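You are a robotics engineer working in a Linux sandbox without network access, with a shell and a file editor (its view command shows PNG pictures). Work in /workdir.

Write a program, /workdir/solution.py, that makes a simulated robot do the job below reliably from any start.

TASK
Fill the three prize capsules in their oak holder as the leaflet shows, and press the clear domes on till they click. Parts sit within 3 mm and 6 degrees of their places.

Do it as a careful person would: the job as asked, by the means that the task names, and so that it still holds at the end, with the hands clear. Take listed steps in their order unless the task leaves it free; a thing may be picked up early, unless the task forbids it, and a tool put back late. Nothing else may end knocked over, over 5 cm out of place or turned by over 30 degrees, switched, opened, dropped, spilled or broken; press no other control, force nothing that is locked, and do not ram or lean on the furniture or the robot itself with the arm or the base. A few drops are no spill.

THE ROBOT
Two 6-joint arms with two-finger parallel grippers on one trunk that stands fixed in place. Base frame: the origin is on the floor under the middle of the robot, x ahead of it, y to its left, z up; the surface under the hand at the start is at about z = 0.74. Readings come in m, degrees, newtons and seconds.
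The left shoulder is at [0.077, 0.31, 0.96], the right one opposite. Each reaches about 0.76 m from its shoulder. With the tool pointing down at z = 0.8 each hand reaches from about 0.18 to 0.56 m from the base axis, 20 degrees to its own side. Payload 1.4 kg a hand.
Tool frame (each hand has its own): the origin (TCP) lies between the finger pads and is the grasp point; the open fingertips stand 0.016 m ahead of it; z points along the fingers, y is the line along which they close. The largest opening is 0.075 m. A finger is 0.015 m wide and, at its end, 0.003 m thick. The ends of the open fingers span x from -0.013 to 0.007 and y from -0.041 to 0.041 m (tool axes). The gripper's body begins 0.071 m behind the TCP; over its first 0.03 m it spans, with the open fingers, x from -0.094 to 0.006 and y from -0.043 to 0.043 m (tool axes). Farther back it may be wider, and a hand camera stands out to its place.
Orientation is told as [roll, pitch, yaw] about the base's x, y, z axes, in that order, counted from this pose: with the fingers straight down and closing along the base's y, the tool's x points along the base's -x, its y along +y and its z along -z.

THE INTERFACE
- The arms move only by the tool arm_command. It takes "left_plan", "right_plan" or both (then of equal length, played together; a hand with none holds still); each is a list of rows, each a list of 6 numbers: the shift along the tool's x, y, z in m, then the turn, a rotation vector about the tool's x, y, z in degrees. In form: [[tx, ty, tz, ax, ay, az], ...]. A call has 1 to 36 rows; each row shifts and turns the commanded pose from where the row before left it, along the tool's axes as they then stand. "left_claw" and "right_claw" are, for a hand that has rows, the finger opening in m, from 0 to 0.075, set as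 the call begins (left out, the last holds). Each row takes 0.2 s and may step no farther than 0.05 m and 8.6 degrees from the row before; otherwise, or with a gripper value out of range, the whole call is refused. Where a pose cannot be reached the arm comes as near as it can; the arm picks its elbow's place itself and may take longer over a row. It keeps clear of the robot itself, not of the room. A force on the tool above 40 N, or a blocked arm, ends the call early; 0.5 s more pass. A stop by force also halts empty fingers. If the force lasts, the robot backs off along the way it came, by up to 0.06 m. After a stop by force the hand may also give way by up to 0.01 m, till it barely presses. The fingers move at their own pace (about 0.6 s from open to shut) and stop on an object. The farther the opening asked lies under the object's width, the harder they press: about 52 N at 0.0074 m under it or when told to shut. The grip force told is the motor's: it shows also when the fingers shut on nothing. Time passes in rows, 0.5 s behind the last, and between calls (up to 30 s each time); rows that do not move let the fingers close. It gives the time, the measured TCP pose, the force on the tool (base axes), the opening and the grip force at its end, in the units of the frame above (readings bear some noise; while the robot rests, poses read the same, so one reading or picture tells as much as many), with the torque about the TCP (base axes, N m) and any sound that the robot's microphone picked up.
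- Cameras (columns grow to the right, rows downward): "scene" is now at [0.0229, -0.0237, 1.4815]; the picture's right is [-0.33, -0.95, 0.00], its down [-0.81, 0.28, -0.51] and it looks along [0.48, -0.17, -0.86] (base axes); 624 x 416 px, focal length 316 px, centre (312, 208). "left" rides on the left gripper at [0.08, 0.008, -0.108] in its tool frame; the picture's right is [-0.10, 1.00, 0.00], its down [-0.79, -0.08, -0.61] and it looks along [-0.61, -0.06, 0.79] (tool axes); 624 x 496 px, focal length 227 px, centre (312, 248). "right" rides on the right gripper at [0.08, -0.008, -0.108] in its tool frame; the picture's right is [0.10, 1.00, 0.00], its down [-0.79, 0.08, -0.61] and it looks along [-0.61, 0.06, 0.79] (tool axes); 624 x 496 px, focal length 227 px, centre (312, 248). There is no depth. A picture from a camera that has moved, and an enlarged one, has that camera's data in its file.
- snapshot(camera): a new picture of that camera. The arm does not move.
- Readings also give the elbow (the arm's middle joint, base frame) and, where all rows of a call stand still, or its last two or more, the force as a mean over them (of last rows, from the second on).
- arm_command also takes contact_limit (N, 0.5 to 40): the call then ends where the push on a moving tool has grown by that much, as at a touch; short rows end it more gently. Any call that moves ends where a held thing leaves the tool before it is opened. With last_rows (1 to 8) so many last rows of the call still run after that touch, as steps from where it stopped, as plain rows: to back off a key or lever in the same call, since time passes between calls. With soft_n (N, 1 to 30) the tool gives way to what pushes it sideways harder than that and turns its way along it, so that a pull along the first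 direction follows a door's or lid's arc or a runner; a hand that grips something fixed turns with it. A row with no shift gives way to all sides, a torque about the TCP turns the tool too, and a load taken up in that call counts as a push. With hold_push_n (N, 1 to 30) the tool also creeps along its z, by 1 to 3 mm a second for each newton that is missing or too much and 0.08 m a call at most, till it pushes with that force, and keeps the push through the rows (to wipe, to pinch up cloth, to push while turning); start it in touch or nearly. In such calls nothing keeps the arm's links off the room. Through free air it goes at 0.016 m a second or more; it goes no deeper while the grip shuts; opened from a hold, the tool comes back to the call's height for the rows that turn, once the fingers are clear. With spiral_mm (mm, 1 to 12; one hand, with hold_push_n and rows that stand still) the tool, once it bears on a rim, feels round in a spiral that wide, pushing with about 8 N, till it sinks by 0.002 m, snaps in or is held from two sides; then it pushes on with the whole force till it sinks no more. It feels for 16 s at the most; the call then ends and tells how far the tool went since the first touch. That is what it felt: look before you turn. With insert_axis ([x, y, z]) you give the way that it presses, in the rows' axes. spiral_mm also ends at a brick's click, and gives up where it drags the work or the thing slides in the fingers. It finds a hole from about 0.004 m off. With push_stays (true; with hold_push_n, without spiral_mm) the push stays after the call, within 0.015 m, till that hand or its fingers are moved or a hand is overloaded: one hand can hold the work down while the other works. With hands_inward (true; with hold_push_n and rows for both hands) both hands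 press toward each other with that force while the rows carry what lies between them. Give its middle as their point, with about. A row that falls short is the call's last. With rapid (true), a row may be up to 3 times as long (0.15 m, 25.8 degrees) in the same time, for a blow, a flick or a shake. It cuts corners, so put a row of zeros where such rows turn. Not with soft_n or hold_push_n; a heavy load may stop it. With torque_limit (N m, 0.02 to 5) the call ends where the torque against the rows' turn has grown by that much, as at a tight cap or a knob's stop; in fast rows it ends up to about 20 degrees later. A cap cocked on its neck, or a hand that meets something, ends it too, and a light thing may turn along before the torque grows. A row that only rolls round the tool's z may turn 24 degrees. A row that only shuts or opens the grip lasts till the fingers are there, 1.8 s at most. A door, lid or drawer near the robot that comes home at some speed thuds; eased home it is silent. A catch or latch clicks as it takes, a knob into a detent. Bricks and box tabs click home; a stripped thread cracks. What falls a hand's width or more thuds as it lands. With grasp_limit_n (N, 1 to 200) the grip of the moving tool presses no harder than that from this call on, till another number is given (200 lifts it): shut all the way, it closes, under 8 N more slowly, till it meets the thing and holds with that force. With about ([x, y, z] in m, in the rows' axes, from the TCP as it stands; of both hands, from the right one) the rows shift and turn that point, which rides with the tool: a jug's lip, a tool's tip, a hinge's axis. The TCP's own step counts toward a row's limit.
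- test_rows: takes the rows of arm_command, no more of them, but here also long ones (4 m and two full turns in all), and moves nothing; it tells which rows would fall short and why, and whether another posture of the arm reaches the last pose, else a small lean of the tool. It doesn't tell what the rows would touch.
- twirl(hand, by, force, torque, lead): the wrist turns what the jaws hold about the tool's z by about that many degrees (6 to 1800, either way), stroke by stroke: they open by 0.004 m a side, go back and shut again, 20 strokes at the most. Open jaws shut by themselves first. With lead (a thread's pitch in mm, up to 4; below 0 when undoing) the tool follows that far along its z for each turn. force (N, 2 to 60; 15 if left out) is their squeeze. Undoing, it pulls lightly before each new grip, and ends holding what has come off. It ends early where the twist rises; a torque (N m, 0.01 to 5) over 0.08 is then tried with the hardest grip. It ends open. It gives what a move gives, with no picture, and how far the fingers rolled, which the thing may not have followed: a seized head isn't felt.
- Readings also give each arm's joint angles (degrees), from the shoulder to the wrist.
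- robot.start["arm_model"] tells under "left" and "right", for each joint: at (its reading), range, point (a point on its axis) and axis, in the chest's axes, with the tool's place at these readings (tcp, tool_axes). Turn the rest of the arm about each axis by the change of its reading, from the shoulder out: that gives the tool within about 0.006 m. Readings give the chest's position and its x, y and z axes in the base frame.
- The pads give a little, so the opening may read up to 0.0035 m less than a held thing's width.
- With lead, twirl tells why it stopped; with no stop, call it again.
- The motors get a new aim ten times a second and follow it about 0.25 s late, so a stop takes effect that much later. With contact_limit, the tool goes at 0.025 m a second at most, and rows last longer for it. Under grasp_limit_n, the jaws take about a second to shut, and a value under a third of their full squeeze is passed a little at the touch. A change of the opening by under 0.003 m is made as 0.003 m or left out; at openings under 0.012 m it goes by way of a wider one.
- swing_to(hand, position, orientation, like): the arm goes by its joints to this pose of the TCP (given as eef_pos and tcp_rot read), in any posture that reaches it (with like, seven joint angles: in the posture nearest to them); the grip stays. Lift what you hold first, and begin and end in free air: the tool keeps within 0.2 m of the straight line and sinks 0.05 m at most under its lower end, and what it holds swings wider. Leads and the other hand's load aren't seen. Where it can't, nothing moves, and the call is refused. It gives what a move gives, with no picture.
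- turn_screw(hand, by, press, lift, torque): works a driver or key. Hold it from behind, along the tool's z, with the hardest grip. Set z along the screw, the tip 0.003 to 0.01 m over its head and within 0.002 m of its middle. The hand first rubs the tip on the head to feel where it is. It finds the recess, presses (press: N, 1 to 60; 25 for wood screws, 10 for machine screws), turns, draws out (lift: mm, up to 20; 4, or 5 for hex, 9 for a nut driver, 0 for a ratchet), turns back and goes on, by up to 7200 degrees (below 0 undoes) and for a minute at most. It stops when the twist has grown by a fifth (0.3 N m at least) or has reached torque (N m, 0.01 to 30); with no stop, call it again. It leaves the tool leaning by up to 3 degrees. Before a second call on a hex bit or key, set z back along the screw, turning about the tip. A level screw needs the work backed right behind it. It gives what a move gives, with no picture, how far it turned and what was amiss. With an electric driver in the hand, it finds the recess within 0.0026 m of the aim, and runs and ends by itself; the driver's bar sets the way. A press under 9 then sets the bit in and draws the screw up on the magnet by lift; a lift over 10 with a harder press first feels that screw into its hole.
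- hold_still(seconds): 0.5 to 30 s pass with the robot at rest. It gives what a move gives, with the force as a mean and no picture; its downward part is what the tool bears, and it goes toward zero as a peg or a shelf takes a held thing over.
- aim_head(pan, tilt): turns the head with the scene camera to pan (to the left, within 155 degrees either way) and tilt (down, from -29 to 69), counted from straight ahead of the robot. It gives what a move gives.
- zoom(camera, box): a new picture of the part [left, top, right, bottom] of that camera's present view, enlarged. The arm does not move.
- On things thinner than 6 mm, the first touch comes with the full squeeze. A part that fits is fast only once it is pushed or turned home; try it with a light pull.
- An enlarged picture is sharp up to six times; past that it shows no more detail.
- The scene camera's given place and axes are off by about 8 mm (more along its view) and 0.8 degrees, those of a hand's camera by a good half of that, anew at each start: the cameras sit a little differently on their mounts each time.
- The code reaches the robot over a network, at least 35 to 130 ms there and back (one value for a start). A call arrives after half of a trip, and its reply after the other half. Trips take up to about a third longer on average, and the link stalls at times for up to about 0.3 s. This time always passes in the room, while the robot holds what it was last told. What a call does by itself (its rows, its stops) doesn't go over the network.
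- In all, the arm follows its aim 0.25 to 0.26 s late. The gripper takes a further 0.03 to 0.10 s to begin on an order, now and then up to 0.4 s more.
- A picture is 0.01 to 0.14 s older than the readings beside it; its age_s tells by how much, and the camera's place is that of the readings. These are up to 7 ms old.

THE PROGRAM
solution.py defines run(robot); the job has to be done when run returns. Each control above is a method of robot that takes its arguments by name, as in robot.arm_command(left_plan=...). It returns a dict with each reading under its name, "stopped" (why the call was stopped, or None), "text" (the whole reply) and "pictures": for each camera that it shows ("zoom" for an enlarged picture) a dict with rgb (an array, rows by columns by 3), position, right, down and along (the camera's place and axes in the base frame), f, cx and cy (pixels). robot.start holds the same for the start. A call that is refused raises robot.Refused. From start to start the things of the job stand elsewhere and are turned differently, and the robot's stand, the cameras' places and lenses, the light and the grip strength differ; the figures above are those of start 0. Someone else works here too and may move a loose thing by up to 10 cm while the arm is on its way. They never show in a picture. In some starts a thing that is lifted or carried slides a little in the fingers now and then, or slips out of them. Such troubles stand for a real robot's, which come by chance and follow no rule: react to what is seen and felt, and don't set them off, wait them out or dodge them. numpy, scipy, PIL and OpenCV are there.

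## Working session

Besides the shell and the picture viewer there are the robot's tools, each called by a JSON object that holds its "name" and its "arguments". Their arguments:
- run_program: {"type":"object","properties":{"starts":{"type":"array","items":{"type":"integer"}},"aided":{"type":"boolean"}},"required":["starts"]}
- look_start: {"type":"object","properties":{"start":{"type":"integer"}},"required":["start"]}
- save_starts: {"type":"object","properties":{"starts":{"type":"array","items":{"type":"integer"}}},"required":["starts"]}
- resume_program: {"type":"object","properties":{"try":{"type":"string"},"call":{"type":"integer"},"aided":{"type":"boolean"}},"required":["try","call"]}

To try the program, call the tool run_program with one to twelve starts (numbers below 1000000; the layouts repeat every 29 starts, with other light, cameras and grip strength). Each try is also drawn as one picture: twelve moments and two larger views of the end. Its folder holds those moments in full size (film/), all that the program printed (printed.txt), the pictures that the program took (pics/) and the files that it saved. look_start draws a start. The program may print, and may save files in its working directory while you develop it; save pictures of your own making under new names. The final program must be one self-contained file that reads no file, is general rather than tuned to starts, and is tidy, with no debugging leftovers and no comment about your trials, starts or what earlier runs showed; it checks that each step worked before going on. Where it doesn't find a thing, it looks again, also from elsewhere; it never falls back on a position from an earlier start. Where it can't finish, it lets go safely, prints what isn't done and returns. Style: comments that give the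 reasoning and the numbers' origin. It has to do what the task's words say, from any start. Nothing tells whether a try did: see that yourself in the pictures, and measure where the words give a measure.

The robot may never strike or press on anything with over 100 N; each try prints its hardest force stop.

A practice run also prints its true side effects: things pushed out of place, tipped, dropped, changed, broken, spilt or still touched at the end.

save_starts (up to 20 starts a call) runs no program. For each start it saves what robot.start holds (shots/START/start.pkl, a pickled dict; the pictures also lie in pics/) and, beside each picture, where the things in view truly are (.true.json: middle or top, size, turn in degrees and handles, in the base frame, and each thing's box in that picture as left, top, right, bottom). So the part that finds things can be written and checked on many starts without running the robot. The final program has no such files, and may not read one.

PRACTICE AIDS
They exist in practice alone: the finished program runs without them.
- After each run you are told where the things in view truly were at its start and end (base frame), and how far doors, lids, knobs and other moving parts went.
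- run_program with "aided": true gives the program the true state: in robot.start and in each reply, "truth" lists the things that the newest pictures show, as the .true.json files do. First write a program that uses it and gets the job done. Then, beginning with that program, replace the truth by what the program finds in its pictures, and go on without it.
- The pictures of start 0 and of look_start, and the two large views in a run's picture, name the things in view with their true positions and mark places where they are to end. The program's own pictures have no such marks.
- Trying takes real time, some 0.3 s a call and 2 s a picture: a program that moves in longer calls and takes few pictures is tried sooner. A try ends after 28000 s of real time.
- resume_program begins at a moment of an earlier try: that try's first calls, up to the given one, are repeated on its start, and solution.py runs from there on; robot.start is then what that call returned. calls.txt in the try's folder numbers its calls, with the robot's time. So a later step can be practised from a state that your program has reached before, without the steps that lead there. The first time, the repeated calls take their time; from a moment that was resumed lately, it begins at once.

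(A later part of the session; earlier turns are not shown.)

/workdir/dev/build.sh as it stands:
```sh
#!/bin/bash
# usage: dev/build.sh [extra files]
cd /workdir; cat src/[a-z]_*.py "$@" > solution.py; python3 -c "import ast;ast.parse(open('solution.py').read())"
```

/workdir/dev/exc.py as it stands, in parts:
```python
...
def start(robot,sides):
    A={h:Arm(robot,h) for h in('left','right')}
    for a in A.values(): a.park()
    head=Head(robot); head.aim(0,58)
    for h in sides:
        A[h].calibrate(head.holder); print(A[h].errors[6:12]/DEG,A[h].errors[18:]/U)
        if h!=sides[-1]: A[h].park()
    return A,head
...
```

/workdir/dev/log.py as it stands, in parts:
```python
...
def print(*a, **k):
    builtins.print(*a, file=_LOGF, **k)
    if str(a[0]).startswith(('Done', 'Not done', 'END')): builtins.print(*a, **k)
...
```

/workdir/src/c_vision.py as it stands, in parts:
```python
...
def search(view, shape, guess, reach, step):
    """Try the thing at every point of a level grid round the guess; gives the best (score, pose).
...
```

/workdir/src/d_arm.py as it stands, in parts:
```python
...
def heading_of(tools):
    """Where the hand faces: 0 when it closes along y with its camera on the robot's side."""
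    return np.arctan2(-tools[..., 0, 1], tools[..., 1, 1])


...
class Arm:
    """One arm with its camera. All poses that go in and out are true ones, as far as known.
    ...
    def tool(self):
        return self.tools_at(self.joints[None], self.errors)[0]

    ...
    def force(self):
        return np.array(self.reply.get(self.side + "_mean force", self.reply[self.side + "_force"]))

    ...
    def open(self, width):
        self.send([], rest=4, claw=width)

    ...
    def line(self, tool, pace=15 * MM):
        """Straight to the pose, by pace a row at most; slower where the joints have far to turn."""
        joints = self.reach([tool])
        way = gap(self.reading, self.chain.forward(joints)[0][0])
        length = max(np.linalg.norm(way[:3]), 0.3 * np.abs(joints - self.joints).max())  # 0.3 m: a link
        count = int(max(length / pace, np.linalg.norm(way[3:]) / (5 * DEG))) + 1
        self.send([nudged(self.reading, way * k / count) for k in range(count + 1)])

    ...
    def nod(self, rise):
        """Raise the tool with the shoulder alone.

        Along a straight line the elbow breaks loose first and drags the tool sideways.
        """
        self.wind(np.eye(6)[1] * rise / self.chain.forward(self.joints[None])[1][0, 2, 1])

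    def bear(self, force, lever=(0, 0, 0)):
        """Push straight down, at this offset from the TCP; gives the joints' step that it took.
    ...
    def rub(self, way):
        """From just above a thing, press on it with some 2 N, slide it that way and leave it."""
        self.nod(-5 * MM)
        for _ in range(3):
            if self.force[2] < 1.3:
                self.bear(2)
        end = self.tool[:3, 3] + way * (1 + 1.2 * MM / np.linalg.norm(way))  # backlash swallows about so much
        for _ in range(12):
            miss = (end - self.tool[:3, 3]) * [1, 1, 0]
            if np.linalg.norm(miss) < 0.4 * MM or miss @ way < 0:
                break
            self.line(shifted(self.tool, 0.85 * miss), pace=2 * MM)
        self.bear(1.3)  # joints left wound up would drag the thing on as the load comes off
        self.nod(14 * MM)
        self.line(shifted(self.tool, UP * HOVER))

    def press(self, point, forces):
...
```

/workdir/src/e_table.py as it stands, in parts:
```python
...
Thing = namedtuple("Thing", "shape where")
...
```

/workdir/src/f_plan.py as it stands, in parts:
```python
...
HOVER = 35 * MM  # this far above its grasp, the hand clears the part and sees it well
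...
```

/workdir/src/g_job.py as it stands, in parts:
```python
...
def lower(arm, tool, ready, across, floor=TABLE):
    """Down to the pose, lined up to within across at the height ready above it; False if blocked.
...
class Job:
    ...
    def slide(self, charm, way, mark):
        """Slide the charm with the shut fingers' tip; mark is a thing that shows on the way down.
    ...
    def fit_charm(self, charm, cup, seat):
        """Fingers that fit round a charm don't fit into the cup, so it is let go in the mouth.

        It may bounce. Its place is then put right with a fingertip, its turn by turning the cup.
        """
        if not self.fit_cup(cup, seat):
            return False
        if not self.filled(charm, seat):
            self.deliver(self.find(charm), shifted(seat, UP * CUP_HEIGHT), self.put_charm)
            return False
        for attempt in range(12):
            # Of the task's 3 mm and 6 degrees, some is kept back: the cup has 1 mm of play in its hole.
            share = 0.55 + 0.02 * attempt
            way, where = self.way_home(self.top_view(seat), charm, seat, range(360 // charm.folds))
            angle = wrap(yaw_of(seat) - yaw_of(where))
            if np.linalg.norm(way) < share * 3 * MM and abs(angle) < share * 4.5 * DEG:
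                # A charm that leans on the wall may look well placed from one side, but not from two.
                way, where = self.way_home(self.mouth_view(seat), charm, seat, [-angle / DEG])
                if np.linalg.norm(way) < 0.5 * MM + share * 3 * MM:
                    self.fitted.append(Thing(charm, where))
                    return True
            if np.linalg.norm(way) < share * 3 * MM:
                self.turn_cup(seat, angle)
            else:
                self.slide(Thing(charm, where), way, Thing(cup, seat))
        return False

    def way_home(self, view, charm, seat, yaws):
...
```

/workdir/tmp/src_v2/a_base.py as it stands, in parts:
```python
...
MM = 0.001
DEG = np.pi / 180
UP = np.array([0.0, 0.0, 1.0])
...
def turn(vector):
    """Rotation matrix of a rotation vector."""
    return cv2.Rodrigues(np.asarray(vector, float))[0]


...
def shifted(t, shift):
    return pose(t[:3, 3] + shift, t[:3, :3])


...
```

{"name": "resume_program", "arguments": {"try": "038_start23", "call": 459, "aided": true}}

```text
start 23: the program ran to its end; ended at 957 s after 16 calls; force stops 0; side effects: none; picture: runs/039_start23/film.png
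truly, at the start (base frame, m): capsule cup middle [0.546, 0.274, 0.754], turned -63.0 degrees; puffy star charm middle [0.655, -0.207, 0.746], turned 99.0 degrees; capsule cup middle [0.395, 0.252, 0.754], turned -146.0 degrees; puffy heart charm middle [0.61, 0.1, 0.746], turned -13.0 degrees; capsule cup middle [0.393, 0.047, 0.754], turned 153.0 degrees; puffy flower charm middle [0.565, 0.132, 0.746], turned -7.0 degrees; capsule dome middle [0.668, -0.006, 0.754], turned 129.0 degrees; capsule dome middle [0.469, -0.087, 0.754], turned 94.0 degrees; capsule dome middle [0.565, -0.134, 0.754], turned -173.0 degrees; dispenser tube middle [0.555, 0.445, 0.781], turned -90.0 degrees; gumball bead middle [0.475, 0.495, 0.764], turned -90.0 degrees; gumball bead middle [0.475, 0.545, 0.764], turned -90.0 degrees; puffy butterfly charm middle [0.601, 0.04, 0.746], turned -78.0 degrees; bead rest middle [0.475, 0.545, 0.747], turned -90.0 degrees
truly, at the end (base frame, m): capsule cup middle [0.51, 0.144, 0.765], turned -90.0 degrees; puffy star charm middle [0.51, 0.145, 0.76], turned -89.0 degrees; capsule cup middle [0.51, 0.069, 0.765], turned -177.0 degrees; puffy heart charm middle [0.511, 0.068, 0.76], turned -90.0 degrees; capsule cup middle [0.509, -0.006, 0.765], turned 139.0 degrees; puffy flower charm middle [0.507, -0.007, 0.76], turned -79.0 degrees; capsule dome middle [0.668, -0.006, 0.754], turned 129.0 degrees; capsule dome middle [0.469, -0.087, 0.754], turned 94.0 degrees; capsule dome middle [0.565, -0.134, 0.754], turned -173.0 degrees; puffy butterfly charm middle [0.601, 0.04, 0.746], turned -78.0 degrees; gumball bead middle [0.475, 0.545, 0.764], turned -90.0 degrees; gumball bead middle [0.475, 0.495, 0.764], turned -90.0 degrees; gumball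 bead middle [0.475, 0.595, 0.764], turned -90.0 degrees; bead rest middle [0.475, 0.545, 0.747], turned -90.0 degrees; capsule leaflet middle [0.831, 0.11, 0.873], turned -87.0 degrees; dispenser tube middle [0.555, 0.445, 0.781], turned -90.0 degrees
right [34.5 51.6 75.8 24.  92.9  1.9] 31.484414614386143
[0. 0. 0.] [ 0.4 -0.   0.6] [('cup', array([-1., -1.,  5.]), 229.0, 0), ('flower', array([-4., -3.,  0.]), 11.0, 0)]
[-2.2 -1.2 -5.3] [ 0.1 -0.1  0.8] [('cup', array([-1., -1.,  5.]), 229.0, 0), ('flower', array([-4., -3.,  0.]), 11.0, 0)]
[-1.8 -1.6 -5.8] [0.4 0.2 2.2] [('cup', array([-1., -1.,  5.]), 229.0, 0), ('flower', array([-3., -2.,  0.]), 11.0, 0)]
[-0.4 -0.2 -5.9] [-1.  -0.9  1.6] [('cup', array([-1., -1.,  5.]), 229.0, 0), ('flower', array([-2., -1.,  0.]), 11.0, 0)]
[ 1.5  1.7 -5.8] [-1.4 -0.9  1.5] [('cup', array([-1., -1.,  5.]), 229.0, 0), ('flower', array([0., 0., 0.]), 11.0, 0)]
[ 1.4  1.5 -6.1] [0.9 0.6 2. ] [('cup', array([-1., -1.,  5.]), 229.0, 0), ('flower', array([0., 0., 0.]), 11.0, 0)]
[-0.9 -0.2 -5.5] [0.7 0.4 0.2] [('cup', array([-1., -1.,  5.]), 229.0, 0), ('flower', array([-2., -2.,  0.]), 11.0, 0)]
[-5.3 -3.2 24.9] [-0.1  0.1 -0.3] [('cup', array([-1., -1.,  5.]), 229.0, 0), ('flower', array([-3., -2.,  0.]), 11.0, 0)]
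```

```bash
cd /workdir && grep -l RUB runs/*/log.txt; grep -E "RUB|SLIDE" runs/028_start20/log.txt | sed -E 's/ +/ /g' | head -75
```

```text
runs/022_start1/log.txt
runs/024_start2/log.txt
runs/025_start3/log.txt
runs/027_start0/log.txt
```

```bash
cd /workdir && grep -E "RUB|SLIDE" runs/027_start0/log.txt | sed -E 's/ +/ /g' | head -48
```

```text
 RUB down [ 0.5 -0.4 -2. ] seen [ 0.8 -0.5 -2. ] [-1.17, 0.73, 0.72]
 RUB bear [-0.2 0.1 -2.6] seen [ 0.4 -0. -2. ] [0.78, -0.65, 2.5]
 RUB moved [-3.5 0.9 -2.5] seen [-2.1 1.5 -2.1] [1.69, -0.83, 2.47]
 RUB relaxed [-2. 0.5 -2. ] seen [-1. 0.8 -2. ] [0.77, -0.54, 0.65]
 RUB relaxed [ 2.3 -2. 1.5] seen [ 3.1 -1.5 1.2] [-1.18, 0.36, -0.01]
 RUB up [ 4.9 -3.6 7.3] seen [ 4.7 -3. 6.7] [0.82, -0.49, -0.32]
SLIDE star mode 2 heading -30 wanted [-2.5 0.3] got [-1. 1.3] turn -1.0 err 1.8
 RUB down [-0.2 0.1 -2.3] seen [ 0.1 -0. -1.9] [-0.97, 0.81, 1.56]
 RUB moved [ 2.4 -1. -2.2] seen [ 2.4 -1.2 -1.8] [-0.85, 0.55, 0.94]
 RUB relaxed [ 2.4 -0.7 -2.3] seen [ 2.4 -1.1 -1.8] [0.41, -0.73, 1.38]
 RUB relaxed [ 2.5 -1.6 -1.6] seen [ 2.9 -1.5 -1.7] [-0.04, 0.06, 0.06]
 RUB up [ 2.7 -2. 0.1] seen [ 2.8 -1.9 -0.5] [0.21, -0.29, -0.45]
SLIDE star mode 2 heading -30 wanted [ 2. -0.6] got [ 2.6 -1.2] turn -0.0 err 0.9
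 RUB down [-0.4 0. -1.1] seen [-0.1 0. -0.8] [-1.48, 0.82, 0.92]
 RUB bear [-1.2 -0.6 -2.2] seen [ 0. -0.1 -0.9] [-0.34, -0.06, 4.28]
 RUB moved [ 0.2 2.5 -2.2] seen [ 0.5 0.8 -1. ] [0.15, -1.51, 4.03]
 RUB relaxed [ 0.5 1.8 -1.4] seen [ 0.5 1.1 -0.9] [0.34, -0.69, 2.61]
 RUB relaxed [ 3.7 -0.9 1.6] seen [ 3.8 -0.5 1. ] [-0.19, -0.09, -0.09]
 RUB up [ 8. -3.2 10.1] seen [ 8.3 -2.8 9.5] [0.63, -0.62, -0.44]
SLIDE star mode 3 heading -31 wanted [1.3 3. ] got [ 0.3 -0.1] turn -2.0 err 3.3
 RUB down [-0.7 0. -2.1] seen [-0.5 0.2 -2. ] [-0.69, 0.83, 1.17]
 RUB bear [-0.5 1. -2.7] seen [-0.5 0.2 -2. ] [-0.72, -0.12, 2.72]
 RUB moved [-1.8 1.4 -2.4] seen [-1.7 0.9 -2.1] [2.27, -1.26, 2.42]
 RUB relaxed [-0.3 1.1 -2.1] seen [-0.7 0.4 -2. ] [-0.27, 0.31, 0.35]
 RUB relaxed [-0.3 1.1 -2.1] seen [-0.5 0.5 -2. ] [-0.79, 0.22, 0.36]
 RUB up [-0.2 1. -0.4] seen [-0.6 0.8 -1.4] [0.33, 0.0, -0.55]
SLIDE star mode 3 heading -30 wanted [-1.5 0.4] got [0.5 0.3] turn 0.0 err 2.0
 RUB down [-0.5 0. -1.5] seen [-0.3 0.1 -0.8] [0.37, 0.02, 0.45]
 RUB bear [-0.8 0.2 -2.3] seen [-0.2 -0. -1. ] [-0.52, 0.42, 4.26]
 RUB moved [-3.6 3.3 -1.9] seen [-3.2 1.8 -0.9] [1.45, -0.9, 3.23]
 RUB relaxed [-3.1 3.6 -1.6] seen [-3.5 2. -0.9] [0.06, -0.31, 1.74]
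 RUB relaxed [-2.2 2.1 -0.6] seen [-2.6 1.3 -0.5] [0.06, -0.17, -0.24]
 RUB up [-0.4 1.3 3.8] seen [-1.1 0.4 3.5] [-0.09, -0.05, -0.44]
SLIDE star mode 4 heading -30 wanted [-2.9 2.9] got [-2.5 1.5] turn 0.0 err 1.4
 RUB down [-0.6 -0.3 -1.9] seen [-0.1 0. -1.8] [-0.84, 0.76, 1.79]
 RUB bear [-0.6 0.4 -2.3] seen [-0.1 -0. -1.8] [0.41, -0.58, 3.07]
 RUB bear [-0.7 0.1 -2.5] seen [-0. 0. -1.8] [-1.18, 0.79, 3.91]
 RUB moved [ 0.1 -1.2 -2.7] seen [ 1.1 -0.7 -1.9] [-1.18, 1.46, 4.3]
 RUB relaxed [ 0.6 0. -2.3] seen [ 1. -0.7 -1.7] [-0.86, 0.51, 3.35]
 RUB relaxed [ 0.3 0.4 -1.5] seen [ 0.3 0.1 -1.7] [0.58, -0.18, 1.16]
 RUB up [-0. 1.4 -0.7] seen [-0.2 0.8 -1.4] [0.31, 0.01, -0.59]
SLIDE star mode 4 heading -30 wanted [ 0.9 -1.4] got [-0.6 0.6] turn -0.0 err 2.5
 RUB down [-0.3 -0.3 -2.5] seen [-0.5 -0.6 -2.2] [-1.16, -1.0, 2.03]
 RUB moved [ 0.4 -4.7 -2.4] seen [-0.4 -3.7 -2.3] [0.68, 0.98, 1.72]
 RUB relaxed [ 0.6 -4.5 -2. ] seen [-0.4 -4. -2.2] [0.09, 0.13, 0.21]
 RUB relaxed [ 0.9 -4.5 -1. ] seen [ 0. -3.8 -1.5] [-0.83, -0.41, 0.2]
 RUB up [ 1.8 -4.1 2.9] seen [ 0.6 -3.6 2.1] [-0.09, -0.04, -0.22]
SLIDE heart mode 2 heading 30 wanted [ 0.5 -4.1] got [ 1. -2.7] turn 0.0 err 1.5
```

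```bash
cd /workdir && cat > t62.py <<'E'
import re,glob,sys,numpy as np
for f in sorted(sum([glob.glob(f'runs/{p}*/log.txt') for p in sys.argv[1:]],[])):
    L=[l for l in open(f) if l.startswith(('slide','turn_cup','carry')) or 'charm_in hand' in l]
    out=[]
    for a,b in zip(L,L[1:]):
        m=re.match(r'slide \[(.*?)\] (\w+) cup',a); n=re.search(r'rel cup \[(.*?)\]',b)
        if m and n: out.append('%s %s>%s'%(m[2][0],','.join(m[1].split()),','.join(n[1].split())))
    print(f.split('/')[1],' | '.join(out))
E
python t62.py 026 029 030 038
```

```text
026_start0 
026_start1 
026_start2 
026_start3 
026_start4 
026_start5 
029_start19 g -1.3,2.1>-0.5,-1.2
029_start2 p -2.,0.8>-0.1,-0.2 | b 2.3,1.1>2.4,-1.4 | b -2.4,1.4>-0.8,0.3
029_start4 g 3.,-0.9>0.,-0.4 | b 1.6,0.3>-0.9,-0.
029_start9 g 3.,2.2>-1.,1.2
030_start10 p -2.7,0.2>1.1,-0.5 | b 2.,-0.1>-2.7,1. | b 2.7,-1.>-0.5,0.
030_start17 g -6.,-1.5>5.4,1.5 | g -5.4,-1.5>-2.3,0.6 | g 2.3,-0.6>-2.7,0.4 | g 2.7,-0.4>-2.7,0.6 | g 2.7,-0.6>3.4,1.7 | g -3.4,-1.7>-0.8,3.6 | g 0.8,-3.6>-0.6,3.8
030_start23 g 1.9,3.9>1.2,-1.6 | g -1.2,1.6>-0.2,-0.2
030_start8 
030_start9 p 4.4,0.6>-0.6,-1.7 | p 0.6,1.7>1.1,-0.6 | g 1.4,1.8>-0.8,-1.6 | g 0.8,1.6>1.2,-1. | b 2.1,-0.2>-2.9,-1.6 | b 2.9,1.6>-0.9,-0.8
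038_start17 p 1.8,0.3>-0.9,1.2 | b -1.6,-3.7>-0.1,1.5
038_start23 p 1.8,0.1>-2.3,0.5 | p 2.3,-0.5>-2.6,0.5 | p 2.6,-0.5>-0.9,0.3 | b -0.5,2.7>-2.3,-2.8 | b 2.3,2.8>-0.4,-2. | b 0.4,2.>-2.6,-2.6 | b 2.6,2.6>-2.8,-2.5 | b 2.8,2.5>-1.6,-1.4 | b 1.6,1.4>-3.1,-2.4 | b 3.1,2.4>-3.,-2.3 | b 3.,2.3>-2.9,-2.5 | b 2.9,2.5>-2.3,-2.8 | b 2.3,2.8>-1.4,-2.2 | b 1.4,2.2>-2.6,-2.7 | b 2.6,2.7>-2.2,-2.2 | b 2.2,2.2>0.2,-0.5
038_start8 p 1.7,-0.3>0.3,-0.8
038_start9 b 2.3,3.>0.7,-1.7 | b -0.7,1.7>-3.3,-1.8 | b 3.3,1.8>-3.1,-2.4 | b 3.1,2.4>-3.1,-1.3 | b 3.1,1.3>-2.1,-1.1 | b 2.1,1.1>-1.9,-1.3 | b 1.9,1.3>0.,-0.9
```

```bash
cd /workdir && cat > dev/ex13.py <<'E'

def rub(self, way, relax):
    self.nod(-5 * MM)
    for _ in range(3):
        if self.force[2] < 1.3:
            self.bear(2)
    end = self.tool[:3, 3] + way * (1 + 1.2 * MM / np.linalg.norm(way))
    for _ in range(12):
        miss = (end - self.tool[:3, 3]) * [1, 1, 0]
        if np.linalg.norm(miss) < 0.4 * MM or miss @ way < 0:
            break
        self.line(shifted(self.tool, 0.85 * miss), pace=2 * MM)
    self.bear(relax); z = self.tool[2, 3]
    for k in range(4):
        if self.tool[2, 3] < z + 2 * MM: self.nod(10 * MM)
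def run(robot):
    np.set_printoptions(linewidth=200, suppress=True, precision=1)
    side = min(('left', 'right'), key=lambda s: robot.start[s + '_eef_pos'][2])
    robot.start['pictures'] = dict(robot.start.get('pictures') or {}, **{side: robot.snapshot(camera=side)['pictures'][side]})
    arm = Arm(robot, side); T0 = arm.tool; rng = np.random.default_rng(0); H = turn(UP * heading_of(T0))
    def at():
        r = robot.zoom(camera=side, box=[262, 210, 362, 289])
        return [(np.array(t['centre']) - [.51, -.005, .76]) * [1, 1, 0] for t in r['truth'] if 'flower' in t['name']][0]
    p0 = p = at()
    for relax in (1.3, 0.6, 0, -0.7):
        E = []
        for k in range(8):
            a = k * 135 * DEG; aim = 2 * MM * H @ np.r_[np.cos(a), np.sin(a), 0]
            T = shifted(T0, p - p0 - UP * 2 * MM); arm.line(shifted(T, UP * 12 * MM)); lower(arm, T, 10 * MM, 1 * MM, floor=0)
            way = aim - p; rub(arm, way, relax); arm.line(shifted(arm.tool, UP * 8 * MM)); p = at(); E.append((p - aim) @ H / MM)
            print(relax, (way @ H)[:2] / MM, E[-1][:2], end=' | ')
        print('\n', relax, 'mean', np.mean(E, 0), 'sd', np.std(E, 0))
E
dev/build.sh dev/ex13.py
```

```text
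(no output)
```

{"name": "resume_program", "arguments": {"try": "038_start23", "call": 459, "aided": true}}

```text
start 23: the program crashed; ended at 975 s after 21 calls; force stops 0; side effects: none; picture: runs/040_start23/film.png
truly, at the start (base frame, m): capsule cup middle [0.546, 0.274, 0.754], turned -63.0 degrees; puffy star charm middle [0.655, -0.207, 0.746], turned 99.0 degrees; capsule cup middle [0.395, 0.252, 0.754], turned -146.0 degrees; puffy heart charm middle [0.61, 0.1, 0.746], turned -13.0 degrees; capsule cup middle [0.393, 0.047, 0.754], turned 153.0 degrees; puffy flower charm middle [0.565, 0.132, 0.746], turned -7.0 degrees; capsule dome middle [0.668, -0.006, 0.754], turned 129.0 degrees; capsule dome middle [0.469, -0.087, 0.754], turned 94.0 degrees; capsule dome middle [0.565, -0.134, 0.754], turned -173.0 degrees; dispenser tube middle [0.555, 0.445, 0.781], turned -90.0 degrees; gumball bead middle [0.475, 0.495, 0.764], turned -90.0 degrees; gumball bead middle [0.475, 0.545, 0.764], turned -90.0 degrees; puffy butterfly charm middle [0.601, 0.04, 0.746], turned -78.0 degrees; bead rest middle [0.475, 0.545, 0.747], turned -90.0 degrees
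truly, at the end (base frame, m): capsule cup middle [0.51, 0.144, 0.765], turned -90.0 degrees; capsule cup middle [0.51, 0.069, 0.765], turned -177.0 degrees; puffy heart charm middle [0.511, 0.068, 0.76], turned -90.0 degrees; capsule cup middle [0.51, -0.005, 0.765], turned 140.0 degrees; puffy flower charm middle [0.51, -0.005, 0.76], turned -79.0 degrees; capsule dome middle [0.668, -0.006, 0.754], turned 129.0 degrees; capsule dome middle [0.469, -0.087, 0.754], turned 94.0 degrees; capsule dome middle [0.565, -0.134, 0.754], turned -173.0 degrees; puffy butterfly charm middle [0.601, 0.04, 0.746], turned -78.0 degrees; gumball bead middle [0.475, 0.545, 0.764], turned -90.0 degrees; gumball bead middle [0.475, 0.495, 0.764], turned -90.0 degrees; gumball bead middle [0.475, 0.595, 0.764], turned -90.0 degrees; bead rest middle [0.475, 0.545, 0.747], turned -90.0 degrees; capsule leaflet middle [0.831, 0.11, 0.873], turned -87.0 degrees; dispenser tube middle [0.555, 0.445, 0.781], turned -90.0 degrees; dispenser lid middle [0.555, 0.52, 0.746], turned -90.0 degrees
Traceback (most recent call last):
  File "solution.py", line 1940, in run
    way = aim - p; rub(arm, way, relax); arm.line(shifted(arm.tool, UP * 8 * MM)); p = at(); E.append((p - aim) @ H / MM)
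                                                                                       ~~^^
  File "solution.py", line 1933, in at
    return [(np.array(t['centre']) - [.51, -.005, .76]) * [1, 1, 0] for t in r['truth'] if 'flower' in t['name']][0]
           ~~~~~~~~~~~~~~~~~~~~~~~~~~~~~~~~~~~~~~~~~~~~~~~~~~~~~~~~~~~~~~~~~~~~~~~~~~~~~~~~~~~~~~~~~~~~~~~~~~~~~~^^^
IndexError: list index out of range
```

```bash
cd /workdir && sed -i 's/box=\[262, 210, 362, 289\]/box=[162, 60, 462, 298]/' dev/ex13.py && dev/build.sh dev/ex13.py
```

```text
(no output)
```

{"name": "resume_program", "arguments": {"try": "038_start23", "call": 459, "aided": true}}

```text
start 23: the program ran to its end; ended at 1835 s after 578 calls; force stops 0; side effects: none; picture: runs/041_start23/film.png
truly, at the start (base frame, m): capsule cup middle [0.546, 0.274, 0.754], turned -63.0 degrees; puffy star charm middle [0.655, -0.207, 0.746], turned 99.0 degrees; capsule cup middle [0.395, 0.252, 0.754], turned -146.0 degrees; puffy heart charm middle [0.61, 0.1, 0.746], turned -13.0 degrees; capsule cup middle [0.393, 0.047, 0.754], turned 153.0 degrees; puffy flower charm middle [0.565, 0.132, 0.746], turned -7.0 degrees; capsule dome middle [0.668, -0.006, 0.754], turned 129.0 degrees; capsule dome middle [0.469, -0.087, 0.754], turned 94.0 degrees; capsule dome middle [0.565, -0.134, 0.754], turned -173.0 degrees; dispenser tube middle [0.555, 0.445, 0.781], turned -90.0 degrees; gumball bead middle [0.475, 0.495, 0.764], turned -90.0 degrees; gumball bead middle [0.475, 0.545, 0.764], turned -90.0 degrees; puffy butterfly charm middle [0.601, 0.04, 0.746], turned -78.0 degrees; bead rest middle [0.475, 0.545, 0.747], turned -90.0 degrees
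truly, at the end (base frame, m): capsule cup middle [0.51, 0.144, 0.765], turned -90.0 degrees; capsule cup middle [0.51, 0.069, 0.765], turned -177.0 degrees; puffy heart charm middle [0.511, 0.068, 0.76], turned -90.0 degrees; capsule cup middle [0.509, -0.006, 0.765], turned 141.0 degrees; puffy flower charm middle [0.508, -0.008, 0.76], turned -75.0 degrees; capsule dome middle [0.668, -0.006, 0.754], turned 129.0 degrees; capsule dome middle [0.469, -0.087, 0.754], turned 94.0 degrees; capsule dome middle [0.565, -0.134, 0.754], turned -173.0 degrees; puffy butterfly charm middle [0.601, 0.04, 0.746], turned -78.0 degrees; gumball bead middle [0.475, 0.545, 0.764], turned -90.0 degrees; gumball bead middle [0.475, 0.495, 0.764], turned -90.0 degrees; gumball bead middle [0.475, 0.595, 0.764], turned -90.0 degrees; bead rest middle [0.475, 0.545, 0.747], turned -90.0 degrees; capsule leaflet middle [0.831, 0.11, 0.873], turned -87.0 degrees; dispenser tube middle [0.555, 0.445, 0.781], turned -90.0 degrees; dispenser lid middle [0.555, 0.52, 0.746], turned -90.0 degrees
1.3 [7.  0.5] [-3.9 -1.2] | 1.3 [0.5 2.6] [-3. -1.] | 1.3 [ 4.5 -2.4] [-4.5  2.4] | 1.3 [5.9 1. ] [-2.8 -1.7] | 1.3 [-0.6  0.3] [-1.1  0.7] | 1.3 [ 4.5 -2.1] [-5.9  1.8] | 1.3 [4.5 1.6] [-3.6 -2.1] | 1.3 [ 2.2 -1.3] [-2.7  0.4] | 
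 1.3 mean [-3.4 -0.1  0. ] sd [1.3 1.6 0. ]
0.6 [6.1 1. ] [-1.1 -0.5] | 0.6 [-2.3  1.9] [-0.3 -0.4] | 0.6 [ 1.7 -3. ] [-2.1 -1.4] | 0.6 [3.5 4.8] [-2.3 -0.9] | 0.6 [-1.1 -0.5] [-1.1  0.7] | 0.6 [ 4.5 -2.1] [-2.8  1.1] | 0.6 [1.4 2.3] [-1.5  1.3] | 0.6 [ 0.1 -4.7] [-0.7 -2. ] | 
 0.6 mean [-1.5 -0.3  0. ] sd [0.8 1.1 0. ]
0 [4.1 3.4] [-1.1 -0.5] | 0 [-2.3  1.9] [ 0.  -1.7] | 0 [ 1.4 -1.7] [-3.8 -0.4] | 0 [5.2 3.8] [ 1.3 -0.8] | 0 [-4.8 -0.7] [-2.5  0.4] | 0 [ 5.9 -1.8] [0.3 0.4] | 0 [-1.7  3. ] [-4.5 -1.6] | 0 [ 3.  -1.8] [-1.9 -0.1] | 
 0 mean [-1.5 -0.5  0. ] sd [1.9 0.8 0. ]
-0.7 [5.3 1.5] [-1.7 -1.4] | -0.7 [-1.7  2.8] [-3. -1.] | -0.7 [ 4.5 -2.4] [-1.   0.3] | -0.7 [2.5 3.1] [-1.2  0.8] | -0.7 [-2.2 -2.2] [-1.6 -0.1] | -0.7 [ 5.  -1.3] [-2.3  1.9] | -0.7 [0.9 1.5] [-2.   0.4] | -0.7 [ 0.6 -3.8] [-1.9 -0.1] | 
 -0.7 mean [-1.8  0.1  0. ] sd [0.6 1.  0. ]
```

```bash
cd /workdir && cat t55.py; python t55.py 038_start8 038_start9 038_start17 038_start23 2>&1 | cut -c1-170 | tail -60
```

```text
exec(open('dev/util.py').read())
for run in sys.argv[1:]:
    L=load_log(run); last={}
    print(run)
    for i,e in enumerate(L):
        for t in e['truth'] or []:
            if 0.758<t['centre'][2]<0.79 and ('charm' in t['name'] or 'capsule cup' in t['name']):
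                k=t['name'].split()[1]+(' %.2f'%t['centre'][1] if 'cup' in t['name'] else '')
                val=(np.array(t['centre'])*1000).round().astype(int).tolist()+[int(t['yaw']+90),t['tilt']]
                if 'charm' in t['name'] and k in last and np.abs(np.subtract(val,last[k])).max()>0: print('  ',i,e['call'],e['who'],k,last[k],'->',val)
                last[k]=val
038_start8
   53 234 fit_charm/top_view/see_holder star [510, 45, 760, 0, 0] -> [512, 44, 760, 0, 0]
   74 302 fit_charm/top_view/see_holder heart [510, -29, 760, 5, 0] -> [510, -29, 760, 1, 0]
   92 376 g/in_place/sight flower [351, 9, 788, 235, 0] -> [511, -106, 760, -36, 0]
   97 400 fit_charm/top_view/see_holder flower [511, -106, 760, -36, 0] -> [510, -104, 760, -6, 0]
   101 419 fit_charm/top_view/see_holder flower [510, -104, 760, -6, 0] -> [510, -104, 760, 1, 0]
   115 462 reach_for/hover/see_holder star [512, 44, 760, 0, 0] -> [512, 43, 760, 0, 0]
   135 580 reach_for/hover/see_holder flower [510, -104, 760, 1, 0] -> [511, -104, 760, 0, 0]
038_start9
   73 273 fit_charm/top_view/see_holder heart [460, 18, 760, -11, 0] -> [460, 19, 760, 1, 0]
   90 334 fit_charm/top_view/see_holder flower [459, -59, 760, -30, 0] -> [461, -57, 760, -30, 0]
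   94 355 fit_charm/top_view/see_holder flower [461, -57, 760, -30, 0] -> [457, -57, 760, -30, 0]
   98 375 fit_charm/top_view/see_holder flower [457, -57, 760, -30, 0] -> [457, -58, 760, -29, 0]
   102 395 fit_charm/top_view/see_holder flower [457, -58, 760, -29, 0] -> [457, -57, 760, -29, 0]
   106 415 fit_charm/top_view/see_holder flower [457, -57, 760, -29, 0] -> [458, -56, 760, -29, 0]
   110 437 fit_charm/top_view/see_holder flower [458, -56, 760, -29, 0] -> [457, -56, 760, -28, 0]
   114 460 fit_charm/top_view/see_holder flower [457, -56, 760, -28, 0] -> [460, -56, 760, -28, 0]
   118 480 fit_charm/top_view/see_holder flower [460, -56, 760, -28, 0] -> [460, -54, 760, 1, 0]
   132 523 reach_for/hover/see_holder star [460, 94, 760, 2, 0] -> [460, 94, 760, 3, 0]
   133 549 reach_for/hover/sight star [460, 94, 760, 3, 0] -> [461, 95, 760, 3, 0]
   142 582 reach_for/hover/see_holder heart [460, 19, 760, 1, 0] -> [461, 19, 760, 1, 0]
   143 608 reach_for/hover/sight heart [461, 19, 760, 1, 0] -> [460, 19, 760, 1, 0]
   152 643 reach_for/hover/see_holder flower [460, -54, 760, 1, 0] -> [460, -55, 760, 1, 0]
038_start17
   63 252 fit_charm/top_view/see_holder star [510, 94, 760, -4, 0] -> [511, 96, 760, -4, 0]
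   67 268 fit_charm/top_view/see_holder star [511, 96, 760, -4, 0] -> [511, 96, 760, 0, 0]
   84 355 fit_charm/top_view/see_holder heart [509, 19, 760, -71, 0] -> [510, 19, 760, 0, 0]
   98 425 g/line_up/in_hand flower [337, -6, 783, -6, 3] -> [510, -55, 789, 2, 1]
   100 432 g/in_place/sight flower [510, -55, 789, 2, 1] -> [512, -51, 760, 12, 0]
   105 457 fit_charm/top_view/see_holder flower [512, -51, 760, 12, 0] -> [510, -52, 760, 9, 0]
   109 473 fit_charm/top_view/see_holder flower [510, -52, 760, 9, 0] -> [511, -52, 760, 0, 0]
   123 515 reach_for/hover/see_holder star [511, 96, 760, 0, 0] -> [512, 95, 760, -1, 0]
   124 538 reach_for/hover/sight star [512, 95, 760, -1, 0] -> [511, 95, 760, 0, 0]
038_start23
   54 220 g/in_place/sight star [375, -4, 788, -77, 1] -> [509, 145, 760, 1, 0]
   67 285 fit_charm/top_view/see_holder star [509, 145, 760, 1, 0] -> [510, 145, 760, 1, 0]
   84 342 fit_charm/top_view/see_holder heart [510, 69, 760, 12, 0] -> [511, 68, 760, 0, 0]
   101 409 fit_charm/top_view/see_holder flower [511, -7, 760, 10, 0] -> [508, -7, 760, 10, 0]
   105 428 fit_charm/top_view/see_holder flower [508, -7, 760, 10, 0] -> [510, -6, 760, 11, 0]
   109 450 fit_charm/top_view/see_holder flower [510, -6, 760, 11, 0] -> [506, -8, 760, 11, 0]
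   113 470 fit_charm/top_view/see_holder flower [506, -8, 760, 11, 0] -> [506, -7, 760, 11, 0]
   117 492 fit_charm/top_view/see_holder flower [506, -7, 760, 11, 0] -> [507, -6, 760, 11, 0]
   121 513 fit_charm/top_view/see_holder flower [507, -6, 760, 11, 0] -> [506, -7, 760, 13, 0]
   125 535 fit_charm/top_view/see_holder flower [506, -7, 760, 13, 0] -> [506, -7, 760, 14, 0]
   133 576 fit_charm/top_view/see_holder flower [506, -7, 760, 14, 0] -> [507, -8, 760, 15, 0]
   137 598 fit_charm/top_view/see_holder flower [507, -8, 760, 15, 0] -> [507, -7, 760, 15, 0]
   141 622 fit_charm/top_view/see_holder flower [507, -7, 760, 15, 0] -> [506, -8, 760, 16, 0]
   145 644 g/in_place/sight flower [506, -8, 760, 16, 0] -> [507, -7, 760, 16, 0]
   150 669 fit_charm/top_view/see_holder flower [507, -7, 760, 16, 0] -> [509, -5, 760, 16, 0]
   154 688 fit_charm/top_view/see_holder flower [509, -5, 760, 16, 0] -> [509, -5, 760, 1, 0]
   169 754 reach_for/hover/sight star [510, 145, 760, 1, 0] -> [510, 144, 760, 1, 0]
   178 786 reach_for/hover/see_holder heart [511, 68, 760, 0, 0] -> [510, 68, 760, 0, 0]
   179 809 reach_for/hover/sight heart [510, 68, 760, 0, 0] -> [511, 68, 760, 0, 0]
   188 844 reach_for/hover/see_holder flower [509, -5, 760, 1, 0] -> [509, -5, 760, 0, 0]
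```

```bash
cd /workdir && python - <<'E'
def sub(f, old, new):
    s=open(f).read(); assert s.count(old)==1,(f,old[:50],s.count(old)); open(f,'w').write(s.replace(old,new))
sub('src/d_arm.py','''        self.bear(1.3)  # joints left wound up would drag the thing on as the load comes off
        self.nod(14 * MM)
        self.line(shifted(self.tool, UP * HOVER))
''','''        self.bear(0.5)  # a wrist left wound up would drag the thing back as the load comes off
        touching = self.tool[2, 3]
        for _ in range(4):
            if self.tool[2, 3] < touching + 2 * MM:
                self.nod(10 * MM)
        self.line(shifted(self.tool, UP * HOVER))
''')
sub('src/g_job.py','''        for attempt in range(12):
            # Of the task's 3 mm and 6 degrees, some is kept back: the cup has 1 mm of play in its hole.
            share = 0.55 + 0.02 * attempt
''','''        aim, slid = np.zeros(3), False
        for attempt in range(12):
            # Of the task's 3 mm and 6 degrees, some is kept back: the cup has 1 mm of play in its hole.
            share = 0.48 + 0.025 * attempt
''')
sub('src/g_job.py','''abs(angle) < share * 4.5 * DEG:''','''abs(angle) < share * 5 * DEG:''')
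sub('src/g_job.py','''            else:
                self.slide(Thing(charm, where), way, Thing(cup, seat))
''','''            else:  # slides in one place err alike, so each aims off by most of the last one's miss
                aim, slid = aim + 0.7 * way * slid, True
                self.slide(Thing(charm, where), way + aim, Thing(cup, seat))
''')
E
dev/build.sh dev/log.py
```

```text
(no output)
```

{"name": "run_program", "arguments": {"starts": [6,7,11,12,13,14], "aided": true}}

```text
start 6: the program ran to its end; ended at 1049 s after 762 calls; force stops 0; side effects: none; picture: runs/042_start6/film.png
truly, at the start (base frame, m): capsule cup middle [0.496, 0.247, 0.754], turned 168.0 degrees; puffy star charm middle [0.38, 0.254, 0.746], turned -1.0 degrees; capsule cup middle [0.552, 0.127, 0.754], turned 0.0 degrees; puffy heart charm middle [0.416, 0.362, 0.746], turned -49.0 degrees; capsule cup middle [0.596, 0.229, 0.754], turned -60.0 degrees; puffy flower charm middle [0.526, -0.09, 0.746], turned 50.0 degrees; capsule dome middle [0.439, -0.178, 0.754], turned 125.0 degrees; capsule dome middle [0.558, -0.177, 0.754], turned 71.0 degrees; capsule dome middle [0.431, -0.273, 0.754], turned 4.0 degrees; puffy butterfly charm middle [0.551, 0.04, 0.746], turned -78.0 degrees; dispenser tube middle [0.505, 0.445, 0.781], turned -90.0 degrees; gumball bead middle [0.425, 0.495, 0.764], turned -90.0 degrees
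truly, at the end (base frame, m): capsule cup middle [0.496, 0.247, 0.754], turned 168.0 degrees; puffy star charm middle [0.38, 0.254, 0.746], turned -1.0 degrees; capsule cup middle [0.552, 0.127, 0.754], turned 0.0 degrees; puffy heart charm middle [0.416, 0.362, 0.746], turned -49.0 degrees; capsule cup middle [0.596, 0.229, 0.754], turned -60.0 degrees; puffy flower charm middle [0.526, -0.09, 0.746], turned 50.0 degrees; capsule dome middle [0.439, -0.178, 0.754], turned 125.0 degrees; capsule dome middle [0.558, -0.177, 0.754], turned 71.0 degrees; capsule dome middle [0.431, -0.273, 0.754], turned 4.0 degrees; gumball bead middle [0.425, 0.545, 0.764], turned -90.0 degrees; gumball bead middle [0.425, 0.495, 0.764], turned -90.0 degrees; gumball bead middle [0.425, 0.595, 0.764], turned -90.0 degrees; bead rest middle [0.425, 0.545, 0.747], turned -90.0 degrees; dispenser tube middle [0.505, 0.445, 0.781], turned -90.0 degrees; dispenser lid middle [0.505, 0.52, 0.746], turned -90.0 degrees; catch cup middle [0.505, 0.595, 0.749], turned -90.0 degrees
Not done: the left arm calibrated, and what comes after it.
END calls 762 t 1049.2 cpu 143

start 7: the program ran to its end; ended at 1284 s after 675 calls; force stops 0; side effects: none; picture: runs/042_start7/film.png
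truly, at the start (base frame, m): capsule cup middle [0.52, 0.079, 0.754], turned 38.0 degrees; puffy star charm middle [0.505, -0.241, 0.746], turned 42.0 degrees; capsule cup middle [0.599, -0.001, 0.754], turned 79.0 degrees; puffy heart charm middle [0.516, 0.159, 0.746], turned 115.0 degrees; capsule cup middle [0.321, 0.107, 0.754], turned 57.0 degrees; puffy flower charm middle [0.381, -0.13, 0.746], turned -40.0 degrees; capsule dome middle [0.612, -0.192, 0.754], turned 140.0 degrees; capsule dome middle [0.605, -0.296, 0.754], turned 110.0 degrees; capsule dome middle [0.402, -0.403, 0.754], turned 71.0 degrees; gumball bead middle [0.425, 0.445, 0.764], turned -90.0 degrees; gumball bead middle [0.425, 0.395, 0.764], turned -90.0 degrees; gumball bead middle [0.425, 0.495, 0.764], turned -90.0 degrees; bead rest middle [0.425, 0.445, 0.747], turned -90.0 degrees; dispenser tube middle [0.505, 0.345, 0.781], turned -90.0 degrees; dispenser lid middle [0.505, 0.42, 0.746], turned -90.0 degrees; catch cup middle [0.505, 0.495, 0.749], turned -90.0 degrees
truly, at the end (base frame, m): capsule cup middle [0.46, 0.044, 0.765], turned -31.0 degrees; capsule cup middle [0.46, -0.03, 0.765], turned 36.0 degrees; puffy heart charm middle [0.459, -0.031, 0.76], turned -92.0 degrees; capsule cup middle [0.46, -0.105, 0.765], turned 20.0 degrees; puffy flower charm middle [0.459, -0.104, 0.76], turned -91.0 degrees; capsule dome middle [0.46, -0.03, 0.787], turned 152.0 degrees; capsule dome middle [0.46, -0.105, 0.787], turned 135.0 degrees; capsule dome middle [0.46, 0.044, 0.787], turned 129.0 degrees; gumball bead middle [0.425, 0.495, 0.764], turned -90.0 degrees; gumball bead middle [0.425, 0.445, 0.764], turned -90.0 degrees; bead rest middle [0.425, 0.445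, 0.747], turned -90.0 degrees; gumball bead middle [0.425, 0.395, 0.764], turned -90.0 degrees; catch cup middle [0.505, 0.495, 0.749], turned -90.0 degrees; dispenser lid middle [0.505, 0.42, 0.746], turned -90.0 degrees; dispenser tube middle [0.505, 0.345, 0.781], turned -90.0 degrees
Done: three capsules are filled and clicked shut.
END calls 675 t 1283.8 cpu 124

start 11: the program ran to its end; ended at 1241 s after 647 calls; force stops 0; side effects: none; picture: runs/042_start11/film.png
truly, at the start (base frame, m): capsule cup middle [0.562, 0.152, 0.754], turned -134.0 degrees; puffy star charm middle [0.602, -0.361, 0.746], turned -51.0 degrees; capsule cup middle [0.325, -0.101, 0.754], turned -96.0 degrees; puffy heart charm middle [0.498, -0.336, 0.746], turned -135.0 degrees; capsule cup middle [0.579, 0.276, 0.754], turned -173.0 degrees; puffy flower charm middle [0.52, 0.07, 0.746], turned 125.0 degrees; capsule dome middle [0.59, 0.052, 0.754], turned -109.0 degrees; capsule dome middle [0.594, -0.424, 0.754], turned -154.0 degrees; capsule dome middle [0.455, -0.266, 0.754], turned 16.0 degrees; dispenser tube middle [0.505, 0.295, 0.781], turned -90.0 degrees; gumball bead middle [0.425, 0.345, 0.764], turned -90.0 degrees; gumball bead middle [0.425, 0.395, 0.764], turned -90.0 degrees; bead rest middle [0.425, 0.395, 0.747], turned -90.0 degrees; dispenser lid middle [0.505, 0.37, 0.746], turned -90.0 degrees; gumball bead middle [0.425, 0.445, 0.764], turned -90.0 degrees; catch cup middle [0.505, 0.445, 0.749], turned -90.0 degrees
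truly, at the end (base frame, m): capsule cup middle [0.461, -0.005, 0.765], turned -154.0 degrees; puffy star charm middle [0.461, -0.004, 0.76], turned -87.0 degrees; capsule cup middle [0.459, -0.08, 0.765], turned -89.0 degrees; puffy heart charm middle [0.46, -0.081, 0.76], turned -91.0 degrees; capsule cup middle [0.459, -0.155, 0.765], turned -129.0 degrees; puffy flower charm middle [0.458, -0.154, 0.76], turned -90.0 degrees; capsule dome middle [0.459, -0.155, 0.787], turned -133.0 degrees; capsule dome middle [0.459, -0.08, 0.787], turned -122.0 degrees; capsule dome middle [0.461, -0.005, 0.787], turned 47.0 degrees; gumball bead middle [0.425, 0.445, 0.764], turned -90.0 degrees; gumball bead middle [0.425, 0.395, 0.764], turned -90.0 degrees; bead rest middle [0.425, 0.395, 0.747], turned -90.0 degrees; gumball bead middle [0.425, 0.345, 0.764], turned -90.0 degrees; catch cup middle [0.505, 0.445, 0.749], turned -90.0 degrees; dispenser lid middle [0.505, 0.37, 0.746], turned -90.0 degrees; dispenser tube middle [0.505, 0.295, 0.781], turned -90.0 degrees
Done: three capsules are filled and clicked shut.
END calls 647 t 1241.3 cpu 138

start 12: the program ran to its end; ended at 1224 s after 659 calls; force stops 0; side effects: none; picture: runs/042_start12/film.png
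truly, at the start (base frame, m): capsule cup middle [0.362, 0.244, 0.754], turned 158.0 degrees; puffy star charm middle [0.604, 0.201, 0.746], turned 33.0 degrees; capsule cup middle [0.488, 0.372, 0.754], turned 136.0 degrees; puffy heart charm middle [0.338, 0.153, 0.746], turned -129.0 degrees; capsule cup middle [0.481, 0.217, 0.754], turned 25.0 degrees; puffy flower charm middle [0.433, -0.091, 0.746], turned -163.0 degrees; capsule dome middle [0.56, -0.168, 0.754], turned 73.0 degrees; capsule dome middle [0.416, -0.163, 0.754], turned 134.0 degrees; capsule dome middle [0.379, 0.011, 0.754], turned -108.0 degrees; dispenser tube middle [0.505, 0.445, 0.781], turned -90.0 degrees; gumball bead middle [0.425, 0.495, 0.764], turned -90.0 degrees; gumball bead middle [0.425, 0.545, 0.764], turned -90.0 degrees; bead rest middle [0.425, 0.545, 0.747], turned -90.0 degrees; puffy butterfly charm middle [0.551, 0.04, 0.746], turned -78.0 degrees; dispenser lid middle [0.505, 0.52, 0.746], turned -90.0 degrees; gumball bead middle [0.425, 0.595, 0.764], turned -90.0 degrees
truly, at the end (base frame, m): capsule cup middle [0.459, 0.145, 0.765], turned 122.0 degrees; puffy star charm middle [0.46, 0.143, 0.76], turned -89.0 degrees; capsule cup middle [0.461, 0.069, 0.765], turned 125.0 degrees; puffy heart charm middle [0.461, 0.071, 0.76], turned -89.0 degrees; capsule cup middle [0.46, -0.005, 0.765], turned 83.0 degrees; puffy flower charm middle [0.459, -0.003, 0.76], turned -89.0 degrees; capsule dome middle [0.461, 0.069, 0.787], turned 98.0 degrees; capsule dome middle [0.46, -0.005, 0.787], turned 147.0 degrees; capsule dome middle [0.459, 0.145, 0.787], turned -87.0 degrees; gumball bead middle [0.425, 0.495, 0.764], turned -90.0 degrees; gumball bead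 middle [0.425, 0.545, 0.764], turned -90.0 degrees; gumball bead middle [0.425, 0.595, 0.764], turned -90.0 degrees; bead rest middle [0.425, 0.545, 0.747], turned -90.0 degrees; dispenser tube middle [0.505, 0.445, 0.781], turned -90.0 degrees; dispenser lid middle [0.505, 0.52, 0.746], turned -90.0 degrees; catch cup middle [0.505, 0.595, 0.749], turned -90.0 degrees
Done: three capsules are filled and clicked shut.
END calls 659 t 1223.9 cpu 133

start 13: the program ran to its end; ended at 1176 s after 617 calls; force stops 0; side effects: none; picture: runs/042_start13/film.png
truly, at the start (base frame, m): capsule cup middle [0.566, 0.268, 0.754], turned -31.0 degrees; puffy star charm middle [0.618, -0.218, 0.746], turned 157.0 degrees; capsule cup middle [0.392, -0.051, 0.754], turned 28.0 degrees; puffy heart charm middle [0.305, 0.09, 0.746], turned 148.0 degrees; capsule cup middle [0.648, -0.121, 0.754], turned -158.0 degrees; puffy flower charm middle [0.569, 0.201, 0.746], turned 75.0 degrees; capsule dome middle [0.547, -0.28, 0.754], turned -29.0 degrees; capsule dome middle [0.392, -0.366, 0.754], turned 64.0 degrees; capsule dome middle [0.342, -0.196, 0.754], turned -14.0 degrees; dispenser tube middle [0.505, 0.345, 0.781], turned -90.0 degrees; gumball bead middle [0.425, 0.395, 0.764], turned -90.0 degrees; gumball bead middle [0.425, 0.445, 0.764], turned -90.0 degrees; bead rest middle [0.425, 0.445, 0.747], turned -90.0 degrees; dispenser lid middle [0.505, 0.42, 0.746], turned -90.0 degrees; gumball bead middle [0.425, 0.495, 0.764], turned -90.0 degrees
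truly, at the end (base frame, m): capsule cup middle [0.46, 0.045, 0.765], turned -50.0 degrees; puffy star charm middle [0.462, 0.045, 0.76], turned -89.0 degrees; capsule cup middle [0.46, -0.029, 0.765], turned 87.0 degrees; puffy heart charm middle [0.461, -0.03, 0.76], turned -89.0 degrees; capsule cup middle [0.46, -0.105, 0.765], turned 113.0 degrees; puffy flower charm middle [0.459, -0.104, 0.76], turned -90.0 degrees; capsule dome middle [0.46, 0.045, 0.787], turned 13.0 degrees; capsule dome middle [0.46, -0.029, 0.787], turned 107.0 degrees; capsule dome middle [0.46, -0.105, 0.787], turned -9.0 degrees; gumball bead middle [0.425, 0.495, 0.764], turned -90.0 degrees; gumball bead middle [0.425, 0.445, 0.764], turned -90.0 degrees; bead rest middle [0.425, 0.445, 0.747], turned -90.0 degrees; gumball bead middle [0.425, 0.395, 0.764], turned -90.0 degrees; catch cup middle [0.505, 0.495, 0.749], turned -90.0 degrees; dispenser lid middle [0.505, 0.42, 0.746], turned -90.0 degrees; dispenser tube middle [0.505, 0.345, 0.781], turned -90.0 degrees
    r = gufunc(a, signature=signature)
    raise LinAlgError("Matrix is not positive definite")
numpy.linalg.LinAlgError: Matrix is not positive definite

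    r = gufunc(a, signature=signature)
    raise LinAlgError("Matrix is not positive definite")
numpy.linalg.LinAlgError: Matrix is not positive definite

Done: three capsules are filled and clicked shut.
END calls 617 t 1176.3 cpu 117

start 14: the program ran to its end; ended at 1126 s after 599 calls; force stops 0; side effects: none; picture: runs/042_start14/film.png
truly, at the start (base frame, m): capsule cup middle [0.418, 0.196, 0.754], turned -124.0 degrees; puffy star charm middle [0.607, -0.213, 0.746], turned 108.0 degrees; capsule cup middle [0.384, 0.095, 0.754], turned 171.0 degrees; puffy heart charm middle [0.523, 0.068, 0.746], turned -78.0 degrees; capsule cup middle [0.379, -0.069, 0.754], turned -128.0 degrees; puffy flower charm middle [0.512, -0.155, 0.746], turned 105.0 degrees; capsule dome middle [0.53, 0.004, 0.754], turned 60.0 degrees; capsule dome middle [0.576, -0.362, 0.754], turned 84.0 degrees; capsule dome middle [0.4, -0.194, 0.754], turned -169.0 degrees; dispenser tube middle [0.505, 0.295, 0.781], turned -90.0 degrees; gumball bead middle [0.425, 0.345, 0.764], turned -90.0 degrees; gumball bead middle [0.425, 0.395, 0.764], turned -90.0 degrees; bead rest middle [0.425, 0.395, 0.747], turned -90.0 degrees; dispenser lid middle [0.505, 0.37, 0.746], turned -90.0 degrees; puffy butterfly charm middle [0.551, -0.11, 0.746], turned -78.0 degrees; gumball bead middle [0.425, 0.445, 0.764], turned -90.0 degrees
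truly, at the end (base frame, m): capsule cup middle [0.46, -0.005, 0.765], turned -70.0 degrees; puffy star charm middle [0.464, -0.005, 0.76], turned -89.0 degrees; capsule cup middle [0.459, -0.08, 0.765], turned 154.0 degrees; puffy heart charm middle [0.457, -0.08, 0.76], turned -90.0 degrees; capsule cup middle [0.459, -0.154, 0.765], turned 86.0 degrees; puffy flower charm middle [0.459, -0.155, 0.76], turned -88.0 degrees; capsule dome middle [0.459, -0.154, 0.787], turned 54.0 degrees; capsule dome middle [0.46, -0.005, 0.787], turned 135.0 degrees; capsule dome middle [0.459, -0.08, 0.787], turned -146.0 degrees; gumball bead middle [0.425, 0.445, 0.764], turned -90.0 degrees; gumball bead middle [0.425, 0.395, 0.764], turned -90.0 degrees; bead rest middle [0.425, 0.395, 0.747], turned -90.0 degrees; gumball bead middle [0.425, 0.345, 0.764], turned -90.0 degrees; catch cup middle [0.505, 0.445, 0.749], turned -90.0 degrees; dispenser lid middle [0.505, 0.37, 0.746], turned -90.0 degrees; dispenser tube middle [0.505, 0.295, 0.781], turned -90.0 degrees
Done: three capsules are filled and clicked shut.
END calls 599 t 1125.8 cpu 128
```

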